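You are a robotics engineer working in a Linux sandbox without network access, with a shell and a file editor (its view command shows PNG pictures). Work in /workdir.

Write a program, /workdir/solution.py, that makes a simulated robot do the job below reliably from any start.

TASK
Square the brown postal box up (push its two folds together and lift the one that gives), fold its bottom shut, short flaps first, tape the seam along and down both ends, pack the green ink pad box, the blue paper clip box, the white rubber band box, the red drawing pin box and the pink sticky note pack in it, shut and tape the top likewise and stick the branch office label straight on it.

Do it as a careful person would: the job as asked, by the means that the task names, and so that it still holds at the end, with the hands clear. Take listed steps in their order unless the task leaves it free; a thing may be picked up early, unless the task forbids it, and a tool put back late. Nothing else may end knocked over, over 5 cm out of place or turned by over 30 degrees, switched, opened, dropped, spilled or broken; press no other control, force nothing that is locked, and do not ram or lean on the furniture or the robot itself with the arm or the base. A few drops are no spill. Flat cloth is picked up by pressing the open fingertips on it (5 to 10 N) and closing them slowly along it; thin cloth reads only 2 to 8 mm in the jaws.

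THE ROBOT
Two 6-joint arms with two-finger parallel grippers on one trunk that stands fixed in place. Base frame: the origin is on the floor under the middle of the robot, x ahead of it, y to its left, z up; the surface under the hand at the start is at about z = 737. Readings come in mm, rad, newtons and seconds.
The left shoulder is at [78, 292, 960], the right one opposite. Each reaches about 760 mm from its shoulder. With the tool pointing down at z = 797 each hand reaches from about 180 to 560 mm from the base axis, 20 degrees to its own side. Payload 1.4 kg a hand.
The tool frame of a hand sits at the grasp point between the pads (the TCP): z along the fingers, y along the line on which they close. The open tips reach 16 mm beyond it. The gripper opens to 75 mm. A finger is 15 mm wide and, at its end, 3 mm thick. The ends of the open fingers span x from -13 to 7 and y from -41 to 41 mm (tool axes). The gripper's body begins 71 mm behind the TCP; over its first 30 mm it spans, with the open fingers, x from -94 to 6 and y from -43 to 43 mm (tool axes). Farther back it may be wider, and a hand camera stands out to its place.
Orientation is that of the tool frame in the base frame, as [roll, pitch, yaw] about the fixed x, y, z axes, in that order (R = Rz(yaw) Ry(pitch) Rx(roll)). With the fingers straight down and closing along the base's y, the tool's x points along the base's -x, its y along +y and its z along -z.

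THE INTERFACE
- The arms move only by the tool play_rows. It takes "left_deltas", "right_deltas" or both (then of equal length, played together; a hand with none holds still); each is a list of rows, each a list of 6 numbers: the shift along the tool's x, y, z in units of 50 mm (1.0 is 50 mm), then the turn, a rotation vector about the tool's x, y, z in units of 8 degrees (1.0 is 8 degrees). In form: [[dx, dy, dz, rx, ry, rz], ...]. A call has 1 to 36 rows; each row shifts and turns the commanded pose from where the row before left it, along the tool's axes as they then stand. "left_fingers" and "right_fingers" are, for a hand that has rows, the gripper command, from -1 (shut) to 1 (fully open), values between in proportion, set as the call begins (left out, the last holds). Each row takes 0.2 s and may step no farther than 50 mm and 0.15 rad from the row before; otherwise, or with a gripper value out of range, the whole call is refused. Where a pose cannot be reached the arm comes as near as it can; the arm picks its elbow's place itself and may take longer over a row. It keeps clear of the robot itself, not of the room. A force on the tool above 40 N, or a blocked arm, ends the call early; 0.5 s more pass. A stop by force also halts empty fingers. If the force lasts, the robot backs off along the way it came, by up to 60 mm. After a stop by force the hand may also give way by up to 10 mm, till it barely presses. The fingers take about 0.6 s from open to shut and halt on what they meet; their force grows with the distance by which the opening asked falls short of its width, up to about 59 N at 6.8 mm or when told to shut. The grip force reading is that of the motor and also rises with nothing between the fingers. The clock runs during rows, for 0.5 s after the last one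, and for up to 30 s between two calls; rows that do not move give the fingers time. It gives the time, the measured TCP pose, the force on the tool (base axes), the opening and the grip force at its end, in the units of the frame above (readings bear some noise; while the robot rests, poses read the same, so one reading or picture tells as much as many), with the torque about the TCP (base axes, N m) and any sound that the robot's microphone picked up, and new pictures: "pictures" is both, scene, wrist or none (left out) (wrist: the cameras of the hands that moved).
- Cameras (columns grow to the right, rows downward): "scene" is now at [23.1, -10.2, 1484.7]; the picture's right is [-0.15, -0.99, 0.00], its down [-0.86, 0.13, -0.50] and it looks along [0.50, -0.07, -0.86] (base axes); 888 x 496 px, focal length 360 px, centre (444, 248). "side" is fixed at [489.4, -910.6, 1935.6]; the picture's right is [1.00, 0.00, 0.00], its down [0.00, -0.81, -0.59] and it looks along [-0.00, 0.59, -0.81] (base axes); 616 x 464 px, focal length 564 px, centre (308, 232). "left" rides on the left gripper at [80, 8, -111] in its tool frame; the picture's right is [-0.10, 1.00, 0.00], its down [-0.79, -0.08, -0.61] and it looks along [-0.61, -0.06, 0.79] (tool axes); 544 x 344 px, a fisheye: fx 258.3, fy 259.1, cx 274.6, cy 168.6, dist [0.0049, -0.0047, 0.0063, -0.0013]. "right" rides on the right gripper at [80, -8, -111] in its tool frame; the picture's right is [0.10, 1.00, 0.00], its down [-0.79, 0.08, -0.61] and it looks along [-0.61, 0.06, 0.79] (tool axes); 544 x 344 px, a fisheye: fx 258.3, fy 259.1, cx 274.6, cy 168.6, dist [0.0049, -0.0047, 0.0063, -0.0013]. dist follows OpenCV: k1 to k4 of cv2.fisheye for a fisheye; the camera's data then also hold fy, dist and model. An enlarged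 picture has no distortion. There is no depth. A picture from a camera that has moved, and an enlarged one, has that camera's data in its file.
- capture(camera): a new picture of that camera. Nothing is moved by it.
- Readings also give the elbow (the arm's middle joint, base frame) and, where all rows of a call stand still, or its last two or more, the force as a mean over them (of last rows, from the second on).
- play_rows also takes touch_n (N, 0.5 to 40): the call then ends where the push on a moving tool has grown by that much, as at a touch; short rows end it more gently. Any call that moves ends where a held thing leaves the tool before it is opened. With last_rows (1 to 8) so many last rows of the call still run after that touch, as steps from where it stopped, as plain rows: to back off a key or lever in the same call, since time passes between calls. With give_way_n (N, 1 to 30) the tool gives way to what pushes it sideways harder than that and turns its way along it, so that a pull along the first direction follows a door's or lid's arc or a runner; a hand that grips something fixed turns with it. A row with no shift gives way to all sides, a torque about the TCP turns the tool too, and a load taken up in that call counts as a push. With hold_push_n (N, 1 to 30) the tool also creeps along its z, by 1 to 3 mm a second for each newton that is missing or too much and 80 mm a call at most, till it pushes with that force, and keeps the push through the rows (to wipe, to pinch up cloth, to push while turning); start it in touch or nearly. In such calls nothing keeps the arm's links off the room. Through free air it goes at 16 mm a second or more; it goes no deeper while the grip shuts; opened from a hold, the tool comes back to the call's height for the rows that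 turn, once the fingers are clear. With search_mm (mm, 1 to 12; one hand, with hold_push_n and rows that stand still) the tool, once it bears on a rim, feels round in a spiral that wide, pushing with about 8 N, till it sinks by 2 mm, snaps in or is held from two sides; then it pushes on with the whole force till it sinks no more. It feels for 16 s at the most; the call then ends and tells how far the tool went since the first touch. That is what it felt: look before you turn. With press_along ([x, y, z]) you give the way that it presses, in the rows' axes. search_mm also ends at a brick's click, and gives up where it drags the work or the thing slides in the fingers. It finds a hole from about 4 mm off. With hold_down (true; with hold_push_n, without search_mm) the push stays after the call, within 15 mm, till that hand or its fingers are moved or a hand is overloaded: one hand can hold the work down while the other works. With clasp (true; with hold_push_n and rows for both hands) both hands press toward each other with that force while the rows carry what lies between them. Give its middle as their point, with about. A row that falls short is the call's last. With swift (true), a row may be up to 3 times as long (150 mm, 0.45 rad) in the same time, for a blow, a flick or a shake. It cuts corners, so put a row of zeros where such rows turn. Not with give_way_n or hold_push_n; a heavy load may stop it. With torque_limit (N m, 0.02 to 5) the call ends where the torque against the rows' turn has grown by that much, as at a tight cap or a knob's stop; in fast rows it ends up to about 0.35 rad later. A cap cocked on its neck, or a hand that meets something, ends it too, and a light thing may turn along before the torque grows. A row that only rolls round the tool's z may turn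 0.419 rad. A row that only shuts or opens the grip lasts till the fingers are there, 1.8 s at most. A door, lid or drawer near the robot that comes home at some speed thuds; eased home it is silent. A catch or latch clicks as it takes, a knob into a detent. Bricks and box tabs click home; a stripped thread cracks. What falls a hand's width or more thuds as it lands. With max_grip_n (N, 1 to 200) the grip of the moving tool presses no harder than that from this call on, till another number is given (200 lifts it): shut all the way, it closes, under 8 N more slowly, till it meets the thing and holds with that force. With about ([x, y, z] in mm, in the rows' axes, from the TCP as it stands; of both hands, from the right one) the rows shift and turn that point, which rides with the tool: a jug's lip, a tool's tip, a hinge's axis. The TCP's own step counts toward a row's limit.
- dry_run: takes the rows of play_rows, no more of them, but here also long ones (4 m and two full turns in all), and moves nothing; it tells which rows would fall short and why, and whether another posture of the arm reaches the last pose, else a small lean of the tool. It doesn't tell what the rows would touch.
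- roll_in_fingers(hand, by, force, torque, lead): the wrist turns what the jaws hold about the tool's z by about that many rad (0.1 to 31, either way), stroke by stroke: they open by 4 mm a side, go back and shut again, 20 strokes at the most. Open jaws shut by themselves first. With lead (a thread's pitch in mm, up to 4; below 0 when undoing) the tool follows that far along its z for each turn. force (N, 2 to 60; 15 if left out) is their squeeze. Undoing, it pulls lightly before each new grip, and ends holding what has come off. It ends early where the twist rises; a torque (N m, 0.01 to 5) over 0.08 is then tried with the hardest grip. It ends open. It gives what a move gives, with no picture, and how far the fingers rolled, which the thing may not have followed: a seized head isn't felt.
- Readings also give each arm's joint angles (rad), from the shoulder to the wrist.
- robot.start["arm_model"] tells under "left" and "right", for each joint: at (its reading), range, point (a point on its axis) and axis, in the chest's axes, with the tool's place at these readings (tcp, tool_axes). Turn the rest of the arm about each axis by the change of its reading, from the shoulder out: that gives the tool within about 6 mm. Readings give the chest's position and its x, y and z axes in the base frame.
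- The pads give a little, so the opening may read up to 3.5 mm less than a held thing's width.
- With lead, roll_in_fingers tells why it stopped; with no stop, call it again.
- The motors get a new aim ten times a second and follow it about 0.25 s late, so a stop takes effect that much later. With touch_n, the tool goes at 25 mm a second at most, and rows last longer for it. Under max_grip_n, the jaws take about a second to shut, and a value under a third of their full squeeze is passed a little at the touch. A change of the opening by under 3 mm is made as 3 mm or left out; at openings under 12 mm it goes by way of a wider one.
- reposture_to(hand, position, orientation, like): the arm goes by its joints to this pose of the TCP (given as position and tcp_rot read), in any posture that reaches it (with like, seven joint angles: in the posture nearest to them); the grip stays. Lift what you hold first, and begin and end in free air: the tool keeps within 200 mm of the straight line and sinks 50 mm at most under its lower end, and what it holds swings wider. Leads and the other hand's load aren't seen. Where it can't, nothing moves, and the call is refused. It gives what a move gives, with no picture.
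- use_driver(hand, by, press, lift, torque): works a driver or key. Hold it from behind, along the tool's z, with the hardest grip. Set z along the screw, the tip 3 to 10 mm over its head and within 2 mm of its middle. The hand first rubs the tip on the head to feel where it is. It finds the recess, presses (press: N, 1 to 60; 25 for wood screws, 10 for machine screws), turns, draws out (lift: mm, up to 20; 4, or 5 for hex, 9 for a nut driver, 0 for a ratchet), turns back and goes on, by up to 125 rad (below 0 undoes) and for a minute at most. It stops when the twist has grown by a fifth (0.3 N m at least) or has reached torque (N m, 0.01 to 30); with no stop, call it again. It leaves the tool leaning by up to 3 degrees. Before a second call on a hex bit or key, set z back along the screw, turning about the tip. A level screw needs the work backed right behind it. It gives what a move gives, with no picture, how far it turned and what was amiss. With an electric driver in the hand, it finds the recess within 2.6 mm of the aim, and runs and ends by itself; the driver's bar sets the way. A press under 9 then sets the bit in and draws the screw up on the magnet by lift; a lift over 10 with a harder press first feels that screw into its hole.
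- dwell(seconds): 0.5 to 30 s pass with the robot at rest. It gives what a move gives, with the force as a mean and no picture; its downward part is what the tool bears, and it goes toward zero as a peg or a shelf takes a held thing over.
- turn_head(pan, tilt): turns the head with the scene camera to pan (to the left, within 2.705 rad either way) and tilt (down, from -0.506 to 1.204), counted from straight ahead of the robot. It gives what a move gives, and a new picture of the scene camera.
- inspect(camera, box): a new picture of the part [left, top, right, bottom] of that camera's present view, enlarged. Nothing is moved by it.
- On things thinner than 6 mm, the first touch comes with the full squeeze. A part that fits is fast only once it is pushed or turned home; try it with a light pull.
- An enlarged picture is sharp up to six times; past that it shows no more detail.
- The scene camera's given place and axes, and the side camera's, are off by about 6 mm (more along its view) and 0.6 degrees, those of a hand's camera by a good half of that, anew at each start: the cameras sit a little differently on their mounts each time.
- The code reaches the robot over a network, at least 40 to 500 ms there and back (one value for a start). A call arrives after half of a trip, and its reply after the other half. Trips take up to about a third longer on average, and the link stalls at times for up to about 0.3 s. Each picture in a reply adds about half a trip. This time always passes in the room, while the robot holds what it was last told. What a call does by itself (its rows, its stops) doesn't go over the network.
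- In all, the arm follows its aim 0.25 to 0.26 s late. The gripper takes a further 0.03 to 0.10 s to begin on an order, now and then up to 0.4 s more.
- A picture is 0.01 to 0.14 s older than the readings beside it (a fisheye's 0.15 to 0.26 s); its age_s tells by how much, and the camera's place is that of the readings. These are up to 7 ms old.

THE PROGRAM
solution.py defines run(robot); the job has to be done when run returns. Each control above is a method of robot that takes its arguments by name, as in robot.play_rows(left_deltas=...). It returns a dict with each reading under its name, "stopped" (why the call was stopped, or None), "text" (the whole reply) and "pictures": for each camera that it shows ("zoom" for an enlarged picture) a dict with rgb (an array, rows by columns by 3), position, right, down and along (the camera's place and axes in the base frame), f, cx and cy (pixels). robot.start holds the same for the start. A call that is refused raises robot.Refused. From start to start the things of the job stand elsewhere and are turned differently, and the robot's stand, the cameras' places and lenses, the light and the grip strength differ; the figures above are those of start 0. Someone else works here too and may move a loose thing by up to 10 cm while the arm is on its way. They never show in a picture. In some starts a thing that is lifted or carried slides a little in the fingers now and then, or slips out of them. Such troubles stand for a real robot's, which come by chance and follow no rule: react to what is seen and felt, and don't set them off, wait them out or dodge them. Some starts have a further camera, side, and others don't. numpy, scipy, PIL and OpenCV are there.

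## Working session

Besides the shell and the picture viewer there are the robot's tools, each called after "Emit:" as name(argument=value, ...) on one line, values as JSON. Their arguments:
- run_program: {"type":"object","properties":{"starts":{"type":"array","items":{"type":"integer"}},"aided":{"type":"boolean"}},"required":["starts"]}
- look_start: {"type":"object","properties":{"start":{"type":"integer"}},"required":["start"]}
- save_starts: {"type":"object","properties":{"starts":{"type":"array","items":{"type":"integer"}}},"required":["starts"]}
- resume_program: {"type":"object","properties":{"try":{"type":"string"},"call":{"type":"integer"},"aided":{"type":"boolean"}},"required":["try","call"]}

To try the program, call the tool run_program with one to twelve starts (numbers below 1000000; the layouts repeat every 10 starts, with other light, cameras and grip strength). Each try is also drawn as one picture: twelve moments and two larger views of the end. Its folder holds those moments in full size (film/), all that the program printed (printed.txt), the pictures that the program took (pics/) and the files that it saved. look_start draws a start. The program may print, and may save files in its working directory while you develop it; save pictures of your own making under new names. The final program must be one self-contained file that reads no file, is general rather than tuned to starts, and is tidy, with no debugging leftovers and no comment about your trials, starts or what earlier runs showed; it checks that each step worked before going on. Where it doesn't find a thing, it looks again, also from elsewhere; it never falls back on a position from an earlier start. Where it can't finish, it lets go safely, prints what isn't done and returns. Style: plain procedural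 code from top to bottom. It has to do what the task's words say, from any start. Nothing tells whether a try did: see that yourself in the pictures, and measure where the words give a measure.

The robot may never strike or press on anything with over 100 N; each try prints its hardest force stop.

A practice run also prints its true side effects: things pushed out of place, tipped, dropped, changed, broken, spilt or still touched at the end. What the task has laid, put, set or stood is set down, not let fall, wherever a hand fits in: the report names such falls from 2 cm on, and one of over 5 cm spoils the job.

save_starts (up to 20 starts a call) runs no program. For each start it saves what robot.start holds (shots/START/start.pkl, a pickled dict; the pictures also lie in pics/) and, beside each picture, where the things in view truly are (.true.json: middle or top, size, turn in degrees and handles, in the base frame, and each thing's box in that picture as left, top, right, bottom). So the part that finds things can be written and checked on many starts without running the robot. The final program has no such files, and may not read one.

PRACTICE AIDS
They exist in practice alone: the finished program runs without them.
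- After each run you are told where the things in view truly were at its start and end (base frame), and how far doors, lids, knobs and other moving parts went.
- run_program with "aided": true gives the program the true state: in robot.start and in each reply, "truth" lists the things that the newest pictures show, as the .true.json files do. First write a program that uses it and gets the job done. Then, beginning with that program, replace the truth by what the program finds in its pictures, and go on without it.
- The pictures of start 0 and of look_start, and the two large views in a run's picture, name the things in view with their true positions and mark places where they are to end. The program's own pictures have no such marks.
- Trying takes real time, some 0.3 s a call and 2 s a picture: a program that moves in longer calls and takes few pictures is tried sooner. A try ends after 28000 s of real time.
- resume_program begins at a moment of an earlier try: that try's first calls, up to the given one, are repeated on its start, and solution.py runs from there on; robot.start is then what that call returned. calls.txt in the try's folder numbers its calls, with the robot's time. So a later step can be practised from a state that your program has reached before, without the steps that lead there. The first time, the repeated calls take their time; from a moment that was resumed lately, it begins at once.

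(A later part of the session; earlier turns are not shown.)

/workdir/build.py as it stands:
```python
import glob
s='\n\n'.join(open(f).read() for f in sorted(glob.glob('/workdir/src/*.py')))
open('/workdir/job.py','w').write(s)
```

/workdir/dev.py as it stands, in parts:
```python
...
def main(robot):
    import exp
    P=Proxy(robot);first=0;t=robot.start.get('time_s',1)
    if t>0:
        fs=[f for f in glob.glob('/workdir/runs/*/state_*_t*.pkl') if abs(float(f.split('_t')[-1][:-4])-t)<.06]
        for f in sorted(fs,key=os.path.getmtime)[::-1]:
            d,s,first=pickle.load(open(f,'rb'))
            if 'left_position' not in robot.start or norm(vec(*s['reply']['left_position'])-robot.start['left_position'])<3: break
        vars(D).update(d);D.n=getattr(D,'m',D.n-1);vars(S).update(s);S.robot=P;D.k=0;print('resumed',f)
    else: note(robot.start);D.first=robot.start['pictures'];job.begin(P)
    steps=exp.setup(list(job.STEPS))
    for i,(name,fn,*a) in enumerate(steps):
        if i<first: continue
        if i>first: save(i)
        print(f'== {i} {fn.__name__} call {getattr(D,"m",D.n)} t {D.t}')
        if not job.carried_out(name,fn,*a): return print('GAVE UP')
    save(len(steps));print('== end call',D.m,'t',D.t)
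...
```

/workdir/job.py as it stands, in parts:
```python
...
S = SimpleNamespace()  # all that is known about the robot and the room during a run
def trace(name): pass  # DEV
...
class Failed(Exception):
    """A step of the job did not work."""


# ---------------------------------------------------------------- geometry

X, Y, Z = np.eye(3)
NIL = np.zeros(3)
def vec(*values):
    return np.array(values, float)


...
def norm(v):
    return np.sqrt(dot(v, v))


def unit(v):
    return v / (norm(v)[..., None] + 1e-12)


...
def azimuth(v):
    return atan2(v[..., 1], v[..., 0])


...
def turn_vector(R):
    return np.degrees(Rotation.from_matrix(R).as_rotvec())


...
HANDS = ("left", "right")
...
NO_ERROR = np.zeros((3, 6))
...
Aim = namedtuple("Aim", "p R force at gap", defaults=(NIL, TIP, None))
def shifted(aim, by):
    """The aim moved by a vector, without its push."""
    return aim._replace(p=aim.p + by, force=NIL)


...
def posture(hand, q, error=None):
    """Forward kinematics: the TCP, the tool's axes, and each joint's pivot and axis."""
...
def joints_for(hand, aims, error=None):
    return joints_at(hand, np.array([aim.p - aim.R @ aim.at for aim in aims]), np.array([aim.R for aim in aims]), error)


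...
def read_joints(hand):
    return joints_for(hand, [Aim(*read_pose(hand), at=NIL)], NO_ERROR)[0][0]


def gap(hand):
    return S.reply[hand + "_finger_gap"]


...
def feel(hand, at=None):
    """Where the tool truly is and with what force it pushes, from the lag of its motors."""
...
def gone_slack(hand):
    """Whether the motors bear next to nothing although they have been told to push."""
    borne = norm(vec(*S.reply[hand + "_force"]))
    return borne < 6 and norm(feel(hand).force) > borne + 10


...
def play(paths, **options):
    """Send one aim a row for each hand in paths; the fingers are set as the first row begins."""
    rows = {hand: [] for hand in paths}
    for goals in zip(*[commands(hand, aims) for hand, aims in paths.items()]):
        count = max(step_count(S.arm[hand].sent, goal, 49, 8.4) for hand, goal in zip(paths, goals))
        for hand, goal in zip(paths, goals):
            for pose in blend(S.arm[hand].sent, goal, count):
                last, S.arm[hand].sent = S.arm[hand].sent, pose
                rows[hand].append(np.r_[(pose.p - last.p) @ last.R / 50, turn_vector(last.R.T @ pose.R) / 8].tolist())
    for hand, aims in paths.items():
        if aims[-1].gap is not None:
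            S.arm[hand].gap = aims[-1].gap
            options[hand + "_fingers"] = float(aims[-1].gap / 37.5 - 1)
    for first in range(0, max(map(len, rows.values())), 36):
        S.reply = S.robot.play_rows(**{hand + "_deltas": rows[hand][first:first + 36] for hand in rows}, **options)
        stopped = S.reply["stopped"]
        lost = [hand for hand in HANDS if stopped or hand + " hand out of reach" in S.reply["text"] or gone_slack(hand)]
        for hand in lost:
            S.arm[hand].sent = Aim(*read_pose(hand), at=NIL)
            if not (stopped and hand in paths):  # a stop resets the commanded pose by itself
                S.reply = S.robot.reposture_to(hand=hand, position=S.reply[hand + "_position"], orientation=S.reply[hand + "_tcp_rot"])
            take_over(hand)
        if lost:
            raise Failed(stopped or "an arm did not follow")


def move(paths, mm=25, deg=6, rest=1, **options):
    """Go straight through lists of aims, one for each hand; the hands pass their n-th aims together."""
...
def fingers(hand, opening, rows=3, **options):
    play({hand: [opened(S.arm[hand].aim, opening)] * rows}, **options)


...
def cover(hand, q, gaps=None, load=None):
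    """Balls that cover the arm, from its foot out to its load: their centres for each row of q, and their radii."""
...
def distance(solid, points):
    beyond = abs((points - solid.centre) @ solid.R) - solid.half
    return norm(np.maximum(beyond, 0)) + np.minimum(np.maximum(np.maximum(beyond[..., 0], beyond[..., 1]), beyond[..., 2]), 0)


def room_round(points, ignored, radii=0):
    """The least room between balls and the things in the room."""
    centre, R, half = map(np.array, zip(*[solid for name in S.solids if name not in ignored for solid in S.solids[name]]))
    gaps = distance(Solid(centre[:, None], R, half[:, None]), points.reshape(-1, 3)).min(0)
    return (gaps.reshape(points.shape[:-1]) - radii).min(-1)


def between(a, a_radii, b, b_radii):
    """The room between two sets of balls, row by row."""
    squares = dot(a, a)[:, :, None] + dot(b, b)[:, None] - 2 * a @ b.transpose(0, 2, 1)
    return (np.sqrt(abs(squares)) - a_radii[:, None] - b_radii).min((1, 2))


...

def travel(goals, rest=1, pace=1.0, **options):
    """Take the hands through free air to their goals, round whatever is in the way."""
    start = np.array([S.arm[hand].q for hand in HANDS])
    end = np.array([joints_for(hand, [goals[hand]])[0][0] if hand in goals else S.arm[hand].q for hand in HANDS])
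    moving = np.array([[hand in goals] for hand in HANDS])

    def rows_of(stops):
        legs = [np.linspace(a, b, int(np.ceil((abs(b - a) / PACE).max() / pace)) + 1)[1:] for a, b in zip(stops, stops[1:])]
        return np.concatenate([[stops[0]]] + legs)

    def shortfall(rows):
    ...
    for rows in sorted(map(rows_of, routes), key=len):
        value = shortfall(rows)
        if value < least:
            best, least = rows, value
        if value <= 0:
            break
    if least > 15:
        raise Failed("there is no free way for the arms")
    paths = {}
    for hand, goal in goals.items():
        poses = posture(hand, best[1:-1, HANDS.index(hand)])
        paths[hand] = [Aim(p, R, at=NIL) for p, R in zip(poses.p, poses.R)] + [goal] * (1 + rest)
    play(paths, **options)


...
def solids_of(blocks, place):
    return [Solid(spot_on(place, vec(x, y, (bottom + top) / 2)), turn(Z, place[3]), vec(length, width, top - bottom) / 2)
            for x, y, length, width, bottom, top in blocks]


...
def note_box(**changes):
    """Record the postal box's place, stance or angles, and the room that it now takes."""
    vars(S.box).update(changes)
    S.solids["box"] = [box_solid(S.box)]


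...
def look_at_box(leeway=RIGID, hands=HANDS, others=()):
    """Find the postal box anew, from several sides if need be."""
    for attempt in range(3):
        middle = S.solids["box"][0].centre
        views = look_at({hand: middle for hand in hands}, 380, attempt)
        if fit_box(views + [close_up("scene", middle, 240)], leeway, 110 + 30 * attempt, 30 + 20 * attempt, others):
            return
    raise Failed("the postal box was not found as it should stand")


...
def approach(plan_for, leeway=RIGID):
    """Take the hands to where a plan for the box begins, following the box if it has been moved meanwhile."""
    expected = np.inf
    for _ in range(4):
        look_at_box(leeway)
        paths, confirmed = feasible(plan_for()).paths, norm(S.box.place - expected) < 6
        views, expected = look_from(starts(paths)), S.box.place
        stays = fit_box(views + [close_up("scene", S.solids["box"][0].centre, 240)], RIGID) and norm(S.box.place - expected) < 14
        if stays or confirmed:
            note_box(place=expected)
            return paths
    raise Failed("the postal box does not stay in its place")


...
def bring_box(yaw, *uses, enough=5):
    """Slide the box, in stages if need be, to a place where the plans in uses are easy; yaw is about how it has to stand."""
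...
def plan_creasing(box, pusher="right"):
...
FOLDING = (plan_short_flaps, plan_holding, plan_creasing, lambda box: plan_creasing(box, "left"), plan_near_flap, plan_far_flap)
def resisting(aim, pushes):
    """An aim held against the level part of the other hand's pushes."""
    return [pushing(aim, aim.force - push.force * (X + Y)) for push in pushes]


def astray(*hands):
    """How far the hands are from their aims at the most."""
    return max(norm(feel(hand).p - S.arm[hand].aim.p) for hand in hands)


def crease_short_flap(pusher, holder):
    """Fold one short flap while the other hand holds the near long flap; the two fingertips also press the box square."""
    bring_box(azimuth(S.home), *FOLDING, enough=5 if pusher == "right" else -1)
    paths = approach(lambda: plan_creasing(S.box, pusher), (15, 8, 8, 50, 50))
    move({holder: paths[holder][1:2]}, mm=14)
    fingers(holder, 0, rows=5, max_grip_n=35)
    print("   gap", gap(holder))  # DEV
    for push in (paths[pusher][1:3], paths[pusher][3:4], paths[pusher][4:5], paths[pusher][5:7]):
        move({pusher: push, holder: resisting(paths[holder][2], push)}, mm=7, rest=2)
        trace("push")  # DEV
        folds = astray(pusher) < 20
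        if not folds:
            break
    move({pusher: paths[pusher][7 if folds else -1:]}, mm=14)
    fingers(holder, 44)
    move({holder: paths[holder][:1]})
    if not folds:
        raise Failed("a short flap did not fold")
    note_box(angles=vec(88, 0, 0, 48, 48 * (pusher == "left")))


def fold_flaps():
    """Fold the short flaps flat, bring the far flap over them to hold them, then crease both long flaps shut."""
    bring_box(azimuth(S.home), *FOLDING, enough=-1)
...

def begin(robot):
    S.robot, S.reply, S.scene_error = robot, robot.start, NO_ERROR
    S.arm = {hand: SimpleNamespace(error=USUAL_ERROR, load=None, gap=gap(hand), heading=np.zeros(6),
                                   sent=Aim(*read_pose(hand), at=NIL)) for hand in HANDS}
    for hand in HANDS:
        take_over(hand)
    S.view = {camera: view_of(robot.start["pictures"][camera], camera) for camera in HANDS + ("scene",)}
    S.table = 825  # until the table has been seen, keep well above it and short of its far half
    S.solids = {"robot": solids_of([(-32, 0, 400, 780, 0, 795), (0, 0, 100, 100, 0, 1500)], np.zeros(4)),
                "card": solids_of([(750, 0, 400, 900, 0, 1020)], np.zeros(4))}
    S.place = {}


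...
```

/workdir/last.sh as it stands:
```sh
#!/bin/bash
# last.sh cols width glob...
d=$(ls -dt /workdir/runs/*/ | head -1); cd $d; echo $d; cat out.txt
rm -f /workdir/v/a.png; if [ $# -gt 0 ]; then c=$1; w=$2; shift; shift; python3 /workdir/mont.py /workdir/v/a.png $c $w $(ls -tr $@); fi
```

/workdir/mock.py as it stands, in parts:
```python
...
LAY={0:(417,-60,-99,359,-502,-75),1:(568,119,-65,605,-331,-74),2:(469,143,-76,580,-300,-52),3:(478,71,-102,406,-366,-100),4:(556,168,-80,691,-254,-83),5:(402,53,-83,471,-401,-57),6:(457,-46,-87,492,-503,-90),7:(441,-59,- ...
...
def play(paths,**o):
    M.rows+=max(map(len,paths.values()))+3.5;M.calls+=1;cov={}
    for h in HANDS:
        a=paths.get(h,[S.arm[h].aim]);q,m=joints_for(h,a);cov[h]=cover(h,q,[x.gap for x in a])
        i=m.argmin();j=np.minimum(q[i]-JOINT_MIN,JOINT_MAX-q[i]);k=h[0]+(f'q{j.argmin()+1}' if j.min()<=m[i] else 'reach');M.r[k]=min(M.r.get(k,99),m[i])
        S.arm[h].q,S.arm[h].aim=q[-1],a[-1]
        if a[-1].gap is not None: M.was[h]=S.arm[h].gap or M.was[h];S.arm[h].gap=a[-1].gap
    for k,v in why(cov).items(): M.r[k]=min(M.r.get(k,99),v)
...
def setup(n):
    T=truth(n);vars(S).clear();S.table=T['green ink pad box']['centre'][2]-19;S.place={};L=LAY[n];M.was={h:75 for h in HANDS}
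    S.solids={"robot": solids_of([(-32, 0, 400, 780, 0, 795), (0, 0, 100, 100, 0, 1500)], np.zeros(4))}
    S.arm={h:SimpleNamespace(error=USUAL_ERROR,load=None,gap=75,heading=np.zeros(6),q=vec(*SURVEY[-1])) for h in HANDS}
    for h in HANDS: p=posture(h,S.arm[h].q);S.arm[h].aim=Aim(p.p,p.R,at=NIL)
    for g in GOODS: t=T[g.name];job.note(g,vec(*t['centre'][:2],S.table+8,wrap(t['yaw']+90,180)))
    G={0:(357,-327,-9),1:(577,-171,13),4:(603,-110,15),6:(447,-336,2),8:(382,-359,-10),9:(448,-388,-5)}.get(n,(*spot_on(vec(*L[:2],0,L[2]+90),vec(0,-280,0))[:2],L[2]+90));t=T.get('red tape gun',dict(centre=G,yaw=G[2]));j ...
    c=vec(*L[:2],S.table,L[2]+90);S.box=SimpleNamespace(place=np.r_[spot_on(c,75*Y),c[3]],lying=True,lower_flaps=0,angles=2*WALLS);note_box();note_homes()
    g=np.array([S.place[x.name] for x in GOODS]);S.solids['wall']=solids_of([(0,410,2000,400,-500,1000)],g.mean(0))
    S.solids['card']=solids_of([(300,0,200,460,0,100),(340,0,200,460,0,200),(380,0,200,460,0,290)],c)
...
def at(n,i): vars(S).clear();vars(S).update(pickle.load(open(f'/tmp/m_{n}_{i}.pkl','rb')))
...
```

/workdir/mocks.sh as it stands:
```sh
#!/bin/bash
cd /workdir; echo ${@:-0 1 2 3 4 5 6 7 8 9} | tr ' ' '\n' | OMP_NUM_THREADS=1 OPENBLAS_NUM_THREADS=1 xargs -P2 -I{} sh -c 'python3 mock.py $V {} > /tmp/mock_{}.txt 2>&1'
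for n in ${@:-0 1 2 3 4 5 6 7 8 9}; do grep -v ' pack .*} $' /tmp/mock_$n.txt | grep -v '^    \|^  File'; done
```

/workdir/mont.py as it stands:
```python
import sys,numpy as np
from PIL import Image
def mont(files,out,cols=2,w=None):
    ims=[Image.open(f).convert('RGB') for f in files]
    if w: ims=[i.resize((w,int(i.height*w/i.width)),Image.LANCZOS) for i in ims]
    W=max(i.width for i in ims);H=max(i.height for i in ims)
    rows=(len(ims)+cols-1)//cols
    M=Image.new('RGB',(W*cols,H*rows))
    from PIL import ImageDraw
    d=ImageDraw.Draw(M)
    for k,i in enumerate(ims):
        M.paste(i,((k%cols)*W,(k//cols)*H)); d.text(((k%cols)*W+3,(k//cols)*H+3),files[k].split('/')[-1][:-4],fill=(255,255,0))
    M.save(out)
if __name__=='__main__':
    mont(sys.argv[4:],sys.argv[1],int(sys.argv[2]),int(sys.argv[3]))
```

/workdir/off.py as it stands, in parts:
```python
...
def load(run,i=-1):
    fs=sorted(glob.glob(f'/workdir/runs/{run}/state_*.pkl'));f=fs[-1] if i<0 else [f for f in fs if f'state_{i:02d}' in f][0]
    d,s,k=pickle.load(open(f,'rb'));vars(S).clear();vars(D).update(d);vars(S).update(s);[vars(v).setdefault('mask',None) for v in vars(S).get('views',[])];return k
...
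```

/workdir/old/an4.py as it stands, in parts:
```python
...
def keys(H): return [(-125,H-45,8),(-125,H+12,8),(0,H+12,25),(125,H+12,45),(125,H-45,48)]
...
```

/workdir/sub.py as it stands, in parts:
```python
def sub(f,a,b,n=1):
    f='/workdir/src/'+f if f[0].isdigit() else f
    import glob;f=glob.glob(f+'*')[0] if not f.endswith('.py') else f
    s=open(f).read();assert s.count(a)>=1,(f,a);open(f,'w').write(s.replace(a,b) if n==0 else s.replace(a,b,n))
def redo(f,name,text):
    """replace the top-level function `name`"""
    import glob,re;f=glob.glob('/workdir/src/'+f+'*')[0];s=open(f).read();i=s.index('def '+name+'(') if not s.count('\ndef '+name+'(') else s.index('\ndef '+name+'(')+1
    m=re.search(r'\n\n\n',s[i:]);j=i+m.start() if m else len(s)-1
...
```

View /workdir/start0/pics/000_side.png

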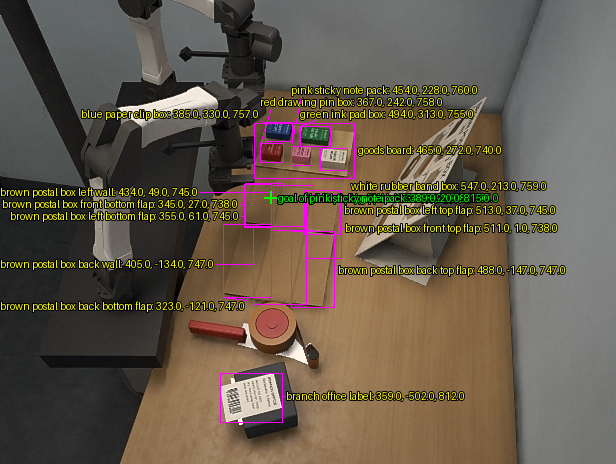

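```bash
cd /workdir && cat > exp.py <<'E'
from dev import *
import re
def setup(steps):
    rnd=np.random.default_rng(1);h='right';out=[];n=0
    while n<150:
        q=rnd.uniform([-60,-30,40,-70,25,-100],[110,90,160,70,155,100]);c,r=cover(h,q[None],[75]);c,r=c[0,4:],r[4:]
        D_=np.array([distance(so,c)-r for so in S.solids['robot']]);k,b=np.unravel_index(D_.argmin(),D_.shape)
        if not 50<D_.min()<70 or k!=n%2: continue
        so=S.solids['robot'][k];g=unit(np.array([distance(so,c[b]+e)-distance(so,c[b]-e) for e in np.eye(3)]))
        qs=np.linspace(read_joints(h),q,13)[1:];cc,rr=cover(h,qs,[75])
        if room_round(cc[:,4:],S.solids.keys()-{'robot'},rr[4:]).min()<45 or between(cc[:,:10],rr[:10],cc[:,14:],rr[14:]).min()<20: continue
        P=posture(h,qs,NO_ERROR);A=[Aim(p,R,at=NIL) for p,R in zip(P.p,P.R)];A+=[shifted(A[-1],-4*g*i) for i in range(1,25)]
        if joints_for(h,A,NO_ERROR)[1].min()<3: continue
        last=S.arm[h].sent;rows=[]
        for a in A: rows.append(np.r_[(a.p-last.p)@last.R/50,turn_vector(last.R.T@a.R)/8].tolist());last=a
        try: t=S.robot.r.dry_run(right_deltas=rows)['text']
        except Exception as e: continue
        n+=1
        if n<3: print(t[:500])
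        out.append((k,t,joints_for(h,A,NO_ERROR)[0]))
    pickle.dump(out,open('/workdir/v/dry.pkl','wb'))
    raise SystemError
E
```

```text
(no output)
```

Emit:
resume_program(try="077_start0", call=14)

```text
start 0: the program ran to its end; ended at 70 s after 150 calls; force stops 0; side effects: none; picture: runs/078_start0/film.png
truly, at the start (base frame, mm): green ink pad box middle [494.0, 313.0, 755.0], turned -99.0 degrees; brown postal box inside top [389.0, 20.0, 815.0], turned -99.0 degrees; blue paper clip box middle [385.0, 330.0, 757.0], turned -99.0 degrees; white rubber band box middle [547.0, 213.0, 759.0], turned -99.0 degrees; red drawing pin box middle [367.0, 242.0, 758.0], turned -99.0 degrees; pink sticky note pack middle [454.0, 228.0, 760.0], turned -99.0 degrees; branch office label middle [359.0, -502.0, 812.0], turned -75.0 degrees; brown postal box back bottom flap middle [323.0, -121.0, 747.0], turned to 0.0 degrees (shut 90.0, open 0.0); brown postal box front bottom flap middle [345.0, 27.0, 738.0], turned to 0.0 degrees (shut 90.0, open 0.0); brown postal box left bottom flap middle [355.0, 61.0, 745.0], turned to 0.0 degrees (shut 90.0, open 0.0); brown postal box back wall middle [405.0, -134.0, 747.0], turned to 178.0 degrees (shut 90.0, open 0.0); brown postal box left wall middle [434.0, 49.0, 745.0], turned to 2.0 degrees (shut 90.0, open 0.0); brown postal box back top flap middle [488.0, -147.0, 747.0], turned to 0.0 degrees (shut 90.0, open 0.0); brown postal box front top flap middle [511.0, 1.0, 738.0], turned to 0.0 degrees (shut 90.0, open 0.0); brown postal box left top flap middle [513.0, 37.0, 745.0], turned to 0.0 degrees (shut 90.0, open 0.0); goods board middle [465.0, 272.0, 740.0], turned -99.0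 degrees
truly, at the end (base frame, mm): brown postal box middle [428.0, 14.0, 738.0], turned -99.0 degrees; green ink pad box middle [494.0, 313.0, 755.0], turned -99.0 degrees; brown postal box inside top [389.0, 20.0, 815.0], turned -99.0 degrees; blue paper clip box middle [385.0, 330.0, 757.0], turned -99.0 degrees; white rubber band box middle [547.0, 213.0, 759.0], turned -99.0 degrees; red drawing pin box middle [367.0, 242.0, 758.0], turned -99.0 degrees; pink sticky note pack middle [454.0, 228.0, 760.0], turned -99.0 degrees; branch office label middle [359.0, -502.0, 812.0], turned -75.0 degrees; red tape gun middle [357.0, -327.0, 765.0], turned -9.0 degrees; goods board middle [465.0, 272.0, 740.0], turned -99.0 degrees; brown postal box right wall middle [400.0, -169.0, 741.0], turned to 2.0 degrees (shut 90.0, open 0.0); brown postal box right top flap middle [479.0, -181.0, 741.0], turned to -0.0 degrees (shut 90.0, open 0.0); brown postal box back wall middle [405.0, -134.0, 747.0], turned to 178.0 degrees (shut 90.0, open 0.0); brown postal box right bottom flap middle [321.0, -157.0, 741.0], turned to -0.0 degrees (shut 90.0, open 0.0); brown postal box back top flap middle [488.0, -147.0, 747.0], turned to 0.0 degrees (shut 90.0, open 0.0); label feeder middle [384.0, -496.0, 774.0], turned -75.0 degrees
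truly, parts that move: brown postal box back bottom flap turns from 90 (shut) to 0 (open) degrees: 0 at the start, 0 to 0 on the way, 0 at the end; brown postal box front bottom flap turns from 90 (shut) to 0 (open) degrees: 0 at the start, 0 to 0 on the way, 0 at the end; brown postal box left bottom flap turns from 90 (shut) to 0 (open) degrees: 0 at the start, 0 to 0 on the way, 0 at the end; brown postal box back wall turns from 90 (shut) to 0 (open) degrees: 178 at the start, 178 to 178 on the way, 178 at the end; brown postal box left wall turns from 90 (shut) to 0 (open) degrees: 2 at the start, 2 to 2 on the way, 2 at the end; brown postal box back top flap turns from 90 (shut) to 0 (open) degrees: 0 at the start, 0 to 0 on the way, 0 at the end; brown postal box front top flap turns from 90 (shut) to 0 (open) degrees: 0 at the start, 0 to 0 on the way, 0 at the end; brown postal box left top flap turns from 90 (shut) to 0 (open) degrees: 0 at the start, 0 to 0 on the way, 0 at the end
```

```bash
cd /workdir && ./last.sh | cut -c1-400; cat > t1.py <<'E'
from mock import *
import re
at(0,2);res={}
for h in HANDS: S.arm[h].error=NO_ERROR
for k,t,q in pickle.load(open('v/dry.pkl','rb')):
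    m=re.search(r"rows? (\d+)",t)
    if "robot's body" not in t: res.setdefault((k,'none' if not m else 'other'),[]).append(0);continue
    c,r=cover('right',q[int(m[1])-1][None],[75]);D_=distance(S.solids['robot'][k],c[0,4:])-r[4:];b=D_.argmin()+4;p=c[0,b]
    face=('top' if p[2]>795 and p[0]<168 and abs(p[1])<390 else 'front' if p[2]<795 and p[0]>168 else 'side' if p[2]<795 else 'edge') if k==0 else ('front' if abs(p[1])<50 else 'side' if abs(p[0])<50 else 'corner')
    res.setdefault((k,face),[]).append('%d@%d'%(D_.min(),b))
for k in sorted(res): print(int(k[0]),k[1],*res[k])
E
python3 t1.py
```

```text
/workdir/runs/078_start0/
resumed /workdir/runs/077_start0/state_01_14_t47.4.pkl
right hand would fall short: row 11, 12, 13, 14, 15, 16, 17, 18, 19, 20, 21, 22, 23, 24, 25, 26, 27, 28, 29, 30, 31, 32, 33, 34, 35, 36 (row 11: the arm would meet the robot's body; short by 30.0 mm and 0.087 rad; no clear posture reaches the last pose from here)
right hand would fall short: row 12, 18, 19, 20, 21, 22, 23, 24, 25, 26, 27, 28, 29, 30, 31, 32, 33, 34, 35, 36 (row 12: the arm can't take that pose from this posture; short by 75.0 mm and 0.209 rad; no clear posture reaches the last pose from here; it does with the tool turned by [-0.087, -0.105, 0.209] rad about the base axes)
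ENOUGH Error
0 edge 75@17 27@30 13@26 7@11 50@33 62@17 8@33 13@32 0@24 7@22 14@27 3@25 48@17 -9@22 -1@11 17@17 4@22 -1@22 11@17 47@22 38@16 39@17 -8@22 15@11 -7@22 -17@22 49@26 9@32 -12@22 23@32
0 front -3@34 -20@22 -8@40 -1@33 -17@22 0@40 -2@34 -1@25 -18@10 -1@23 1@33 -10@32
0 none 0 0 0 0 0 0 0 0 0 0 0 0 0 0 0 0
0 side -11@24 -24@22 22@17 -30@22 0@11 -16@30 -10@23 -13@33 -6@40 -8@33
0 top 56@34 56@22 56@22 57@22 54@23 50@22 52@22
1 corner 18@15 -16@13 35@5 34@5 37@6 35@5
1 front -7@31 -12@27 -16@17
1 none 0 0 0 0 0 0 0 0 0 0 0 0 0 0 0 0 0 0 0 0 0 0 0 0 0 0 0 0 0 0 0 0 0 0 0 0 0 0 0 0 0 0 0 0 0 0 0 0 0 0
1 other 0 0 0 0 0 0 0 0 0 0 0 0 0 0 0 0
```

```bash
cd /workdir && cat > t1.py <<'E'
from mock import *
import re
from scipy.optimize import differential_evolution as de
at(0,2);free=[];hit=[]
for h in HANDS: S.arm[h].error=NO_ERROR
for k,t,q in pickle.load(open('v/dry.pkl','rb')):
    m=re.search(r"rows? (\d+)",t);i=int(m[1])-1 if m else 36
    free+=list(q[max(i-7,0):i:3])
    if "robot's body" in t: hit.append(q[i])
F,r=cover('right',np.array(free),[75]);H,_=cover('right',np.array(hit),[75]);own=between(H[:,:10],r[:10],H[:,14:],r[14:]);F,H,r=F[:,7:],H[:,7:],r[7:]
def sol(p): return solids_of([(p[0]-200,0,400,2*p[1],0,p[2]),(p[3]-100,0,200,2*p[4],0,p[5]),(p[6]-50,0,100,2*p[7],0,1500)],np.zeros(4))
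def cl(p,C): return np.min([(distance(s,C)-r).min(1) for s in sol(p)],0)
def cost(p): return np.sqrt(1+np.clip(-cl(p,F),0,40)**2/25).sum()+3*np.sqrt(1+np.clip(np.minimum(cl(p,H),own),0,40)**2/25).sum()
R=de(cost,[(120,200),(340,420),(770,860),(60,190),(100,420),(790,900),(-20,60),(10,60)],seed=0,maxiter=40,popsize=10,polish=False);print(R.x,np.sort(cl(R.x,H)).round()[-14:],np.sort(cl(R.x,F)).round()[:10]);i=np.argsort(cl(R.x,H))[-8:];print(own[i],np.array(hit)[i].round())
E
python3 t1.py
```

```text
[160.3 419.3 859.7  73.8 281.7 877.6  26.   43. ] [ 8.  8.  9.  9.  9. 12. 14. 14. 15. 15. 15. 17. 18. 43.] [-32. -31. -31. -24. -23. -22. -20. -20. -20. -20.]
[ 78.1  70.3  52.3  91.4  69.7 138.9  64.1 137.6] [[-53.  16. 157.   5. 131. -61.]
 [  0.  26. 152.  13. 136. -99.]
 [-32.  12. 153.  17. 154. -63.]
 [-53.  12. 136.  43. 109.  67.]
 [-44.  39. 131.  63.  42.  72.]
 [ 72. -15.  82. -35.  68.   4.]
 [ 30.  38. 136.  42. 123. -96.]
 [ 87. -14.  76. -43.  98. -45.]]
```

```bash
cd /workdir && sed -i '/^def sol/,$d' t1.py && cat >> t1.py <<'E'
so=solids_of([(-32,0,400,780,0,850)],np.zeros(4))[0]
for name,C,sel in(('free',F,lambda d:d<-8),('hit',H,lambda d:d<99)):
    D_=distance(so,C)-r;b=D_.argmin(1);o=[(tuple(C[i,b[i]].round().astype(int).tolist()),int(b[i]+7),int(D_[i,b[i]])) for i in range(len(C)) if sel(D_[i,b[i]]) and C[i,b[i],2]>790]
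    print(name,*['%d,%d,%d@%d:%d'%(*p,b,d) for p,b,d in sorted(o,key=lambda x:x[0][1])])
E
python3 t1.py
```

```text
free 183,-395,808@22:-8 177,-390,798@22:-15 179,-370,846@22:-13 167,-370,846@22:-25 184,-307,795@22:-8 178,-295,793@22:-13 182,-253,828@22:-10 183,-177,801@22:-9 174,-177,793@22:-18 184,-153,816@22:-8 181,-151,798@22:-10 171,-151,792@22:-20 175,-146,794@22:-16 182,-57,850@17:-13 176,-32,794@22:-15 190,-28,839@9:-17 178,-22,797@22:-13 181,35,809@22:-11 200,71,840@10:-8
hit 190,-449,859@17:36 172,-447,904@13:42 186,-447,884@13:32 138,-445,849@37:44 152,-423,892@17:26 191,-420,858@29:29 144,-400,865@22:-5 175,-389,795@22:-17 129,-386,876@22:1 203,-385,850@16:7 184,-379,795@22:-8 175,-377,794@25:-1 183,-371,802@22:-9 163,-370,846@22:-28 185,-365,806@32:6 180,-362,827@30:0 202,-323,855@12:-1 182,-309,816@30:0 180,-307,795@22:-12 174,-295,793@22:-17 165,-264,798@33:-7 177,-260,844@37:-1 181,-253,824@22:-10 205,-241,819@17:10 182,-153,813@22:-9 128,-152,872@22:-1 171,-146,793@22:-20 194,-116,830@17:0 171,-71,823@26:-5 179,-57,847@17:-15 164,-36,856@34:1 149,-36,876@22:1 187,-28,839@9:-20 165,-27,829@23:-7 177,-8,880@13:-4 208,-2,833@11:0 179,35,805@22:-12 150,47,877@22:2 196,71,839@10:-11 198,75,860@10:-8 133,75,871@22:-2 165,76,854@23:0 164,92,802@33:-8 199,165,874@14:11 146,183,869@22:-4 204,185,875@11:4 171,189,790@33:-1 200,195,878@12:6 180,226,860@32:4 196,324,821@17:0
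```

```bash
cd /workdir && python3 - <<'E'
from sub import *
sub('90','[(-32, 0, 400, 780, 0, 795), (0, 0, 100, 100, 0, 1500)]','[(-36, 0, 400, 850, 0, 850), (-10, 0, 90, 90, 0, 1500)]')
sub('20','return borne < 6 and norm(feel(hand).force) > borne + 10','return borne < 5 and min(norm(S.arm[hand].aim.force), norm(feel(hand).force)) > borne + 9')
sub('20','''raise Failed(stopped or "an arm did not follow")''','''raise Failed(stopped) if stopped else Strayed("an arm did not follow its aim")''')
sub('00','''    """A step of the job did not work."""
''','''    """A step of the job did not work."""


class Strayed(Failed):
    """An arm has left its path without meeting anything."""
''')
sub('30','''def travel(goals, rest=1, pace=1.0, **options):
    """Take the hands through free air to their goals, round whatever is in the way."""
''','''def free_way(goals, pace):
    """The hands' aims, row by row, on their way through free air to their goals, round whatever is in the way."""
''')
sub('30','''    paths = {}
    for hand, goal in goals.items():
        poses = posture(hand, best[1:-1, HANDS.index(hand)])
        paths[hand] = [Aim(p, R, at=NIL) for p, R in zip(poses.p, poses.R)] + [goal] * (1 + rest)
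    play(paths, **options)''','''    poses = {hand: posture(hand, best[1:-1, HANDS.index(hand)]) for hand in goals}
    return {hand: [Aim(p, R, at=NIL) for p, R in zip(poses[hand].p, poses[hand].R)] + [goals[hand]] for hand in goals}


def travel(goals, rest=1, pace=1.0, **options):
    """Take the hands through free air to their goals."""
    for attempts_left in (2, 1, 0):
        try:
            return play({hand: aims + aims[-1:] * rest for hand, aims in free_way(goals, pace).items()}, **options)
        except Strayed:
            if not attempts_left:
                raise''')
redo('64','crease_short_flap','''
def crease_short_flap(pusher, holder):
    """Fold one short flap while the other hand holds the near long flap; the two fingertips also press the box square."""
    leeway = vec(15, 8, 8, 50, 50)
    bring_box(azimuth(S.home), *FOLDING, enough=5 if pusher == "right" else -1)
    paths = approach(lambda: plan_creasing(S.box, pusher), leeway)
    move({holder: paths[holder][1:2]}, mm=14)
    fingers(holder, 0, rows=5, max_grip_n=35)
    way_back = paths[pusher][7:]
    for push in (paths[pusher][1:3], paths[pusher][3:4], paths[pusher][4:5], paths[pusher][5:7]):
        if astray(pusher) > 22 or not 1 < gap(holder) < 9:
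            way_back = way_back[-1:]
            break
        move({pusher: push, holder: resisting(paths[holder][2], push)}, mm=7, rest=2)
    trace("push")  # DEV
    move({pusher: way_back}, mm=14)
    fingers(holder, 44)
    move({holder: paths[holder][:1]})
    note_box(angles=vec(88, 0, 0, 45, 45 * (pusher == "left")))
    look_at_box(leeway)
    if S.box.angles[3 + (pusher == "left")] < 28:
        raise Failed("the short flap did not fold")
''')
sub('60','''        look_at_box(leeway)
        paths, confirmed''','''        if S.box_seen is not S.reply:
            look_at_box(leeway)
        paths, confirmed''')
sub('55','''30 + 20 * attempt, others):
            return''','''30 + 20 * attempt, others):
            S.box_seen = S.reply
            return''')
sub('90','''    S.place = {}''','''    S.place, S.box_seen = {}, None''')
sub('/workdir/mock.py',"S.place={};L=LAY[n]","S.place={};S.box_seen=0;S.reply=1;L=LAY[n]")
sub('/workdir/mock.py',"M.calls+=1;","M.calls+=1;S.reply=[];")
sub('/workdir/dev.py',"vars(S).update(s);","S.box_seen=None;vars(S).update(s);")
E
python3 build.py; grep -n "S.reply = " job.py | cut -c1-80; ./mocks.sh | grep -v "s {'lself': -2} $" | awk '!/pack_next/||!s[$NF]++'
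```

```text
297:        S.reply = S.robot.play_rows(**{hand + "_deltas": rows[hand][first:fi
303:                S.reply = S.robot.reposture_to(hand=hand, position=S.reply[h
L 0 [417. -60. 736.  -9.]
  1 square_up [ -2 -15   0] 0s {'r:tape g': -11} 4r:tap@1
  7 tape_seam [ 18 -34  49] 2s {'r:robot': -6} 
  20 put_gun_home [   3 -107   38] 0s {'r:robot': -6} 
  sim 706s calls 257 cpu 33s
L 1 [568. 119. 744.  25.]
  1 square_up [0 0 0] 0s {'r:tape g': -9} 0r:tap@1
  6 turn_for_taping [-89 -32  47] 6s  4edge
  15 crease_short_flap [-86 -33 -24] 2s {'r:box': -6} 
  18 turn_for_taping [ -17 -103   36] 2s  4r:tap@1
  21 stick_label [ -5 -30   1] 2s  0r:tap@1
  sim 807s calls 300 cpu 31s
L 2 [469. 143. 748.  14.]
  1 square_up [  4 -15   0] 0s {'r:tape g': -7} 
  6 turn_for_taping [ -9 -32  59] 5s  4lq4+@0
  15 crease_short_flap [ 33 -24 -11] 1s {'l:box': -19} 
  sim 766s calls 286 cpu 28s
L 3 [478.  71. 750. -12.]
  21 stick_label [ 0  0 20] 1s  3r:tap@8
  sim 792s calls 293 cpu 44s
L 4 [556. 168. 730.  10.]
  1 square_up [  3 -15   0] 0s  4rreach@11
  18 turn_for_taping [  4 -95  48] 2s  2rq6+@1 4r:tap@8
  21 stick_label [0 0 7] 2s  0r:tap@1
  sim 772s calls 286 cpu 39s
L 5 [402.  53. 732.   7.]
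  1 square_up [  2 -15   0] 0s {'r:tape g': -7} 
  6 turn_for_taping [ 42 -61  38] 13s  1r:rob@4
  7 tape_seam [ 42 -61  38] 2s  1r:rob@4
  9 set_for_packing [ 19 -82  13] 0s  3lreach@2
  10 pack_next [ 19 -82  13] 0s  3lreach@2
  15 crease_short_flap [ 4 11 -2] 1s {'r:box': -6} 
  sim 734s calls 264 cpu 36s
L 6 [457. -46. 742.   3.]
  sim 693s calls 257 cpu 15s
L 7 [441. -59. 730. -15.]
  1 square_up [ -4 -14   0] 0s {'r:tape g': -7} 
  sim 744s calls 271 cpu 30s
L 8 [458. -89. 734. -21.]
  1 square_up [ -5 -14   0] 0s  4l:whi@1
  sim 714s calls 258 cpu 20s
L 9 [ 481. -118.  739.   -4.]
  1 square_up [ -1 -15   0] 0s {'r:tape g': -8} 4r:tap@1
  sim 723s calls 264 cpu 33s
```

```bash
cd /workdir && python3 - <<'E'
from sub import *
sub('90','[(-36, 0, 400, 850, 0, 850), (-10, 0, 90, 90, 0, 1500)]','[PLATFORM, MAST]')
sub('90','''def begin(robot):''','''PLATFORM, MAST = (-36, 0, 400, 850, 0, 850), (-10, 0, 90, 90, 0, 1500)


def begin(robot):''')
sub('/workdir/mock.py','[(-32, 0, 400, 780, 0, 795), (0, 0, 100, 100, 0, 1500)]','[PLATFORM, MAST]')
sub('/workdir/mocks.sh',"grep -v '^    \\|^  File'; done","grep -v '^    \\|^  File' | grep -v \"s {'lself': -2} $\" | awk '!/pack_next/||!s[$NF]++' | grep -v ' square_up\\|  sim '; done")
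E
python3 build.py; ./mocks.sh
```

```text
L 0 [417. -60. 736.  -9.]
  6 turn_for_taping [16 26 56] 8s  4lq3+@10 2lq3+@10 3rq3+@0
  15 crease_short_flap [0 0 1] 1s {'l:box': -5} 
L 1 [568. 119. 744.  25.]
  6 turn_for_taping [-89 -32  47] 7s  4edge
  15 crease_short_flap [-86 -33 -24] 2s {'r:box': -6} 
  18 turn_for_taping [ -17 -103   36] 2s  4r:tap@1
  21 stick_label [ -5 -30   1] 2s  0r:tap@1
L 2 [469. 143. 748.  14.]
  6 turn_for_taping [-21 -12  57] 5s  4lq4+@0
  8 overturn [28 30 -2] 4s  4lq3+@0
  15 crease_short_flap [ 33 -24 -11] 1s {'l:box': -19} 
L 3 [478.  71. 750. -12.]
  18 turn_for_taping [-44  89  92] 5s  4rreach@10
  21 stick_label [ 0  0 20] 1s  4rq6+@8
L 4 [556. 168. 730.  10.]
  15 crease_short_flap [-56 -67  -9] 2s {'l:box': -35} 
  18 turn_for_taping [  4 -95  48] 2s  2rq6+@1 4r:tap@8
  21 stick_label [0 0 7] 2s  0r:tap@1
L 5 [402.  53. 732.   7.]
L 6 [457. -46. 742.   3.]
L 7 [441. -59. 730. -15.]
  7 tape_seam [ 0  0 62] 2s {'r:robot': -6} 
  9 set_for_packing [-35   6  19] 1s  3lreach@1
  10 pack_next [-35   6  19] 0s  3lreach@1
  13 pack_next [-35   6  19] 0s  4lreach@2
  20 put_gun_home [-31 -18  49] 0s {'r:robot': -6} 
L 8 [458. -89. 734. -21.]
L 9 [ 481. -118.  739.   -4.]
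  8 overturn [  9 -17  45] 10s  4l:table@9
```

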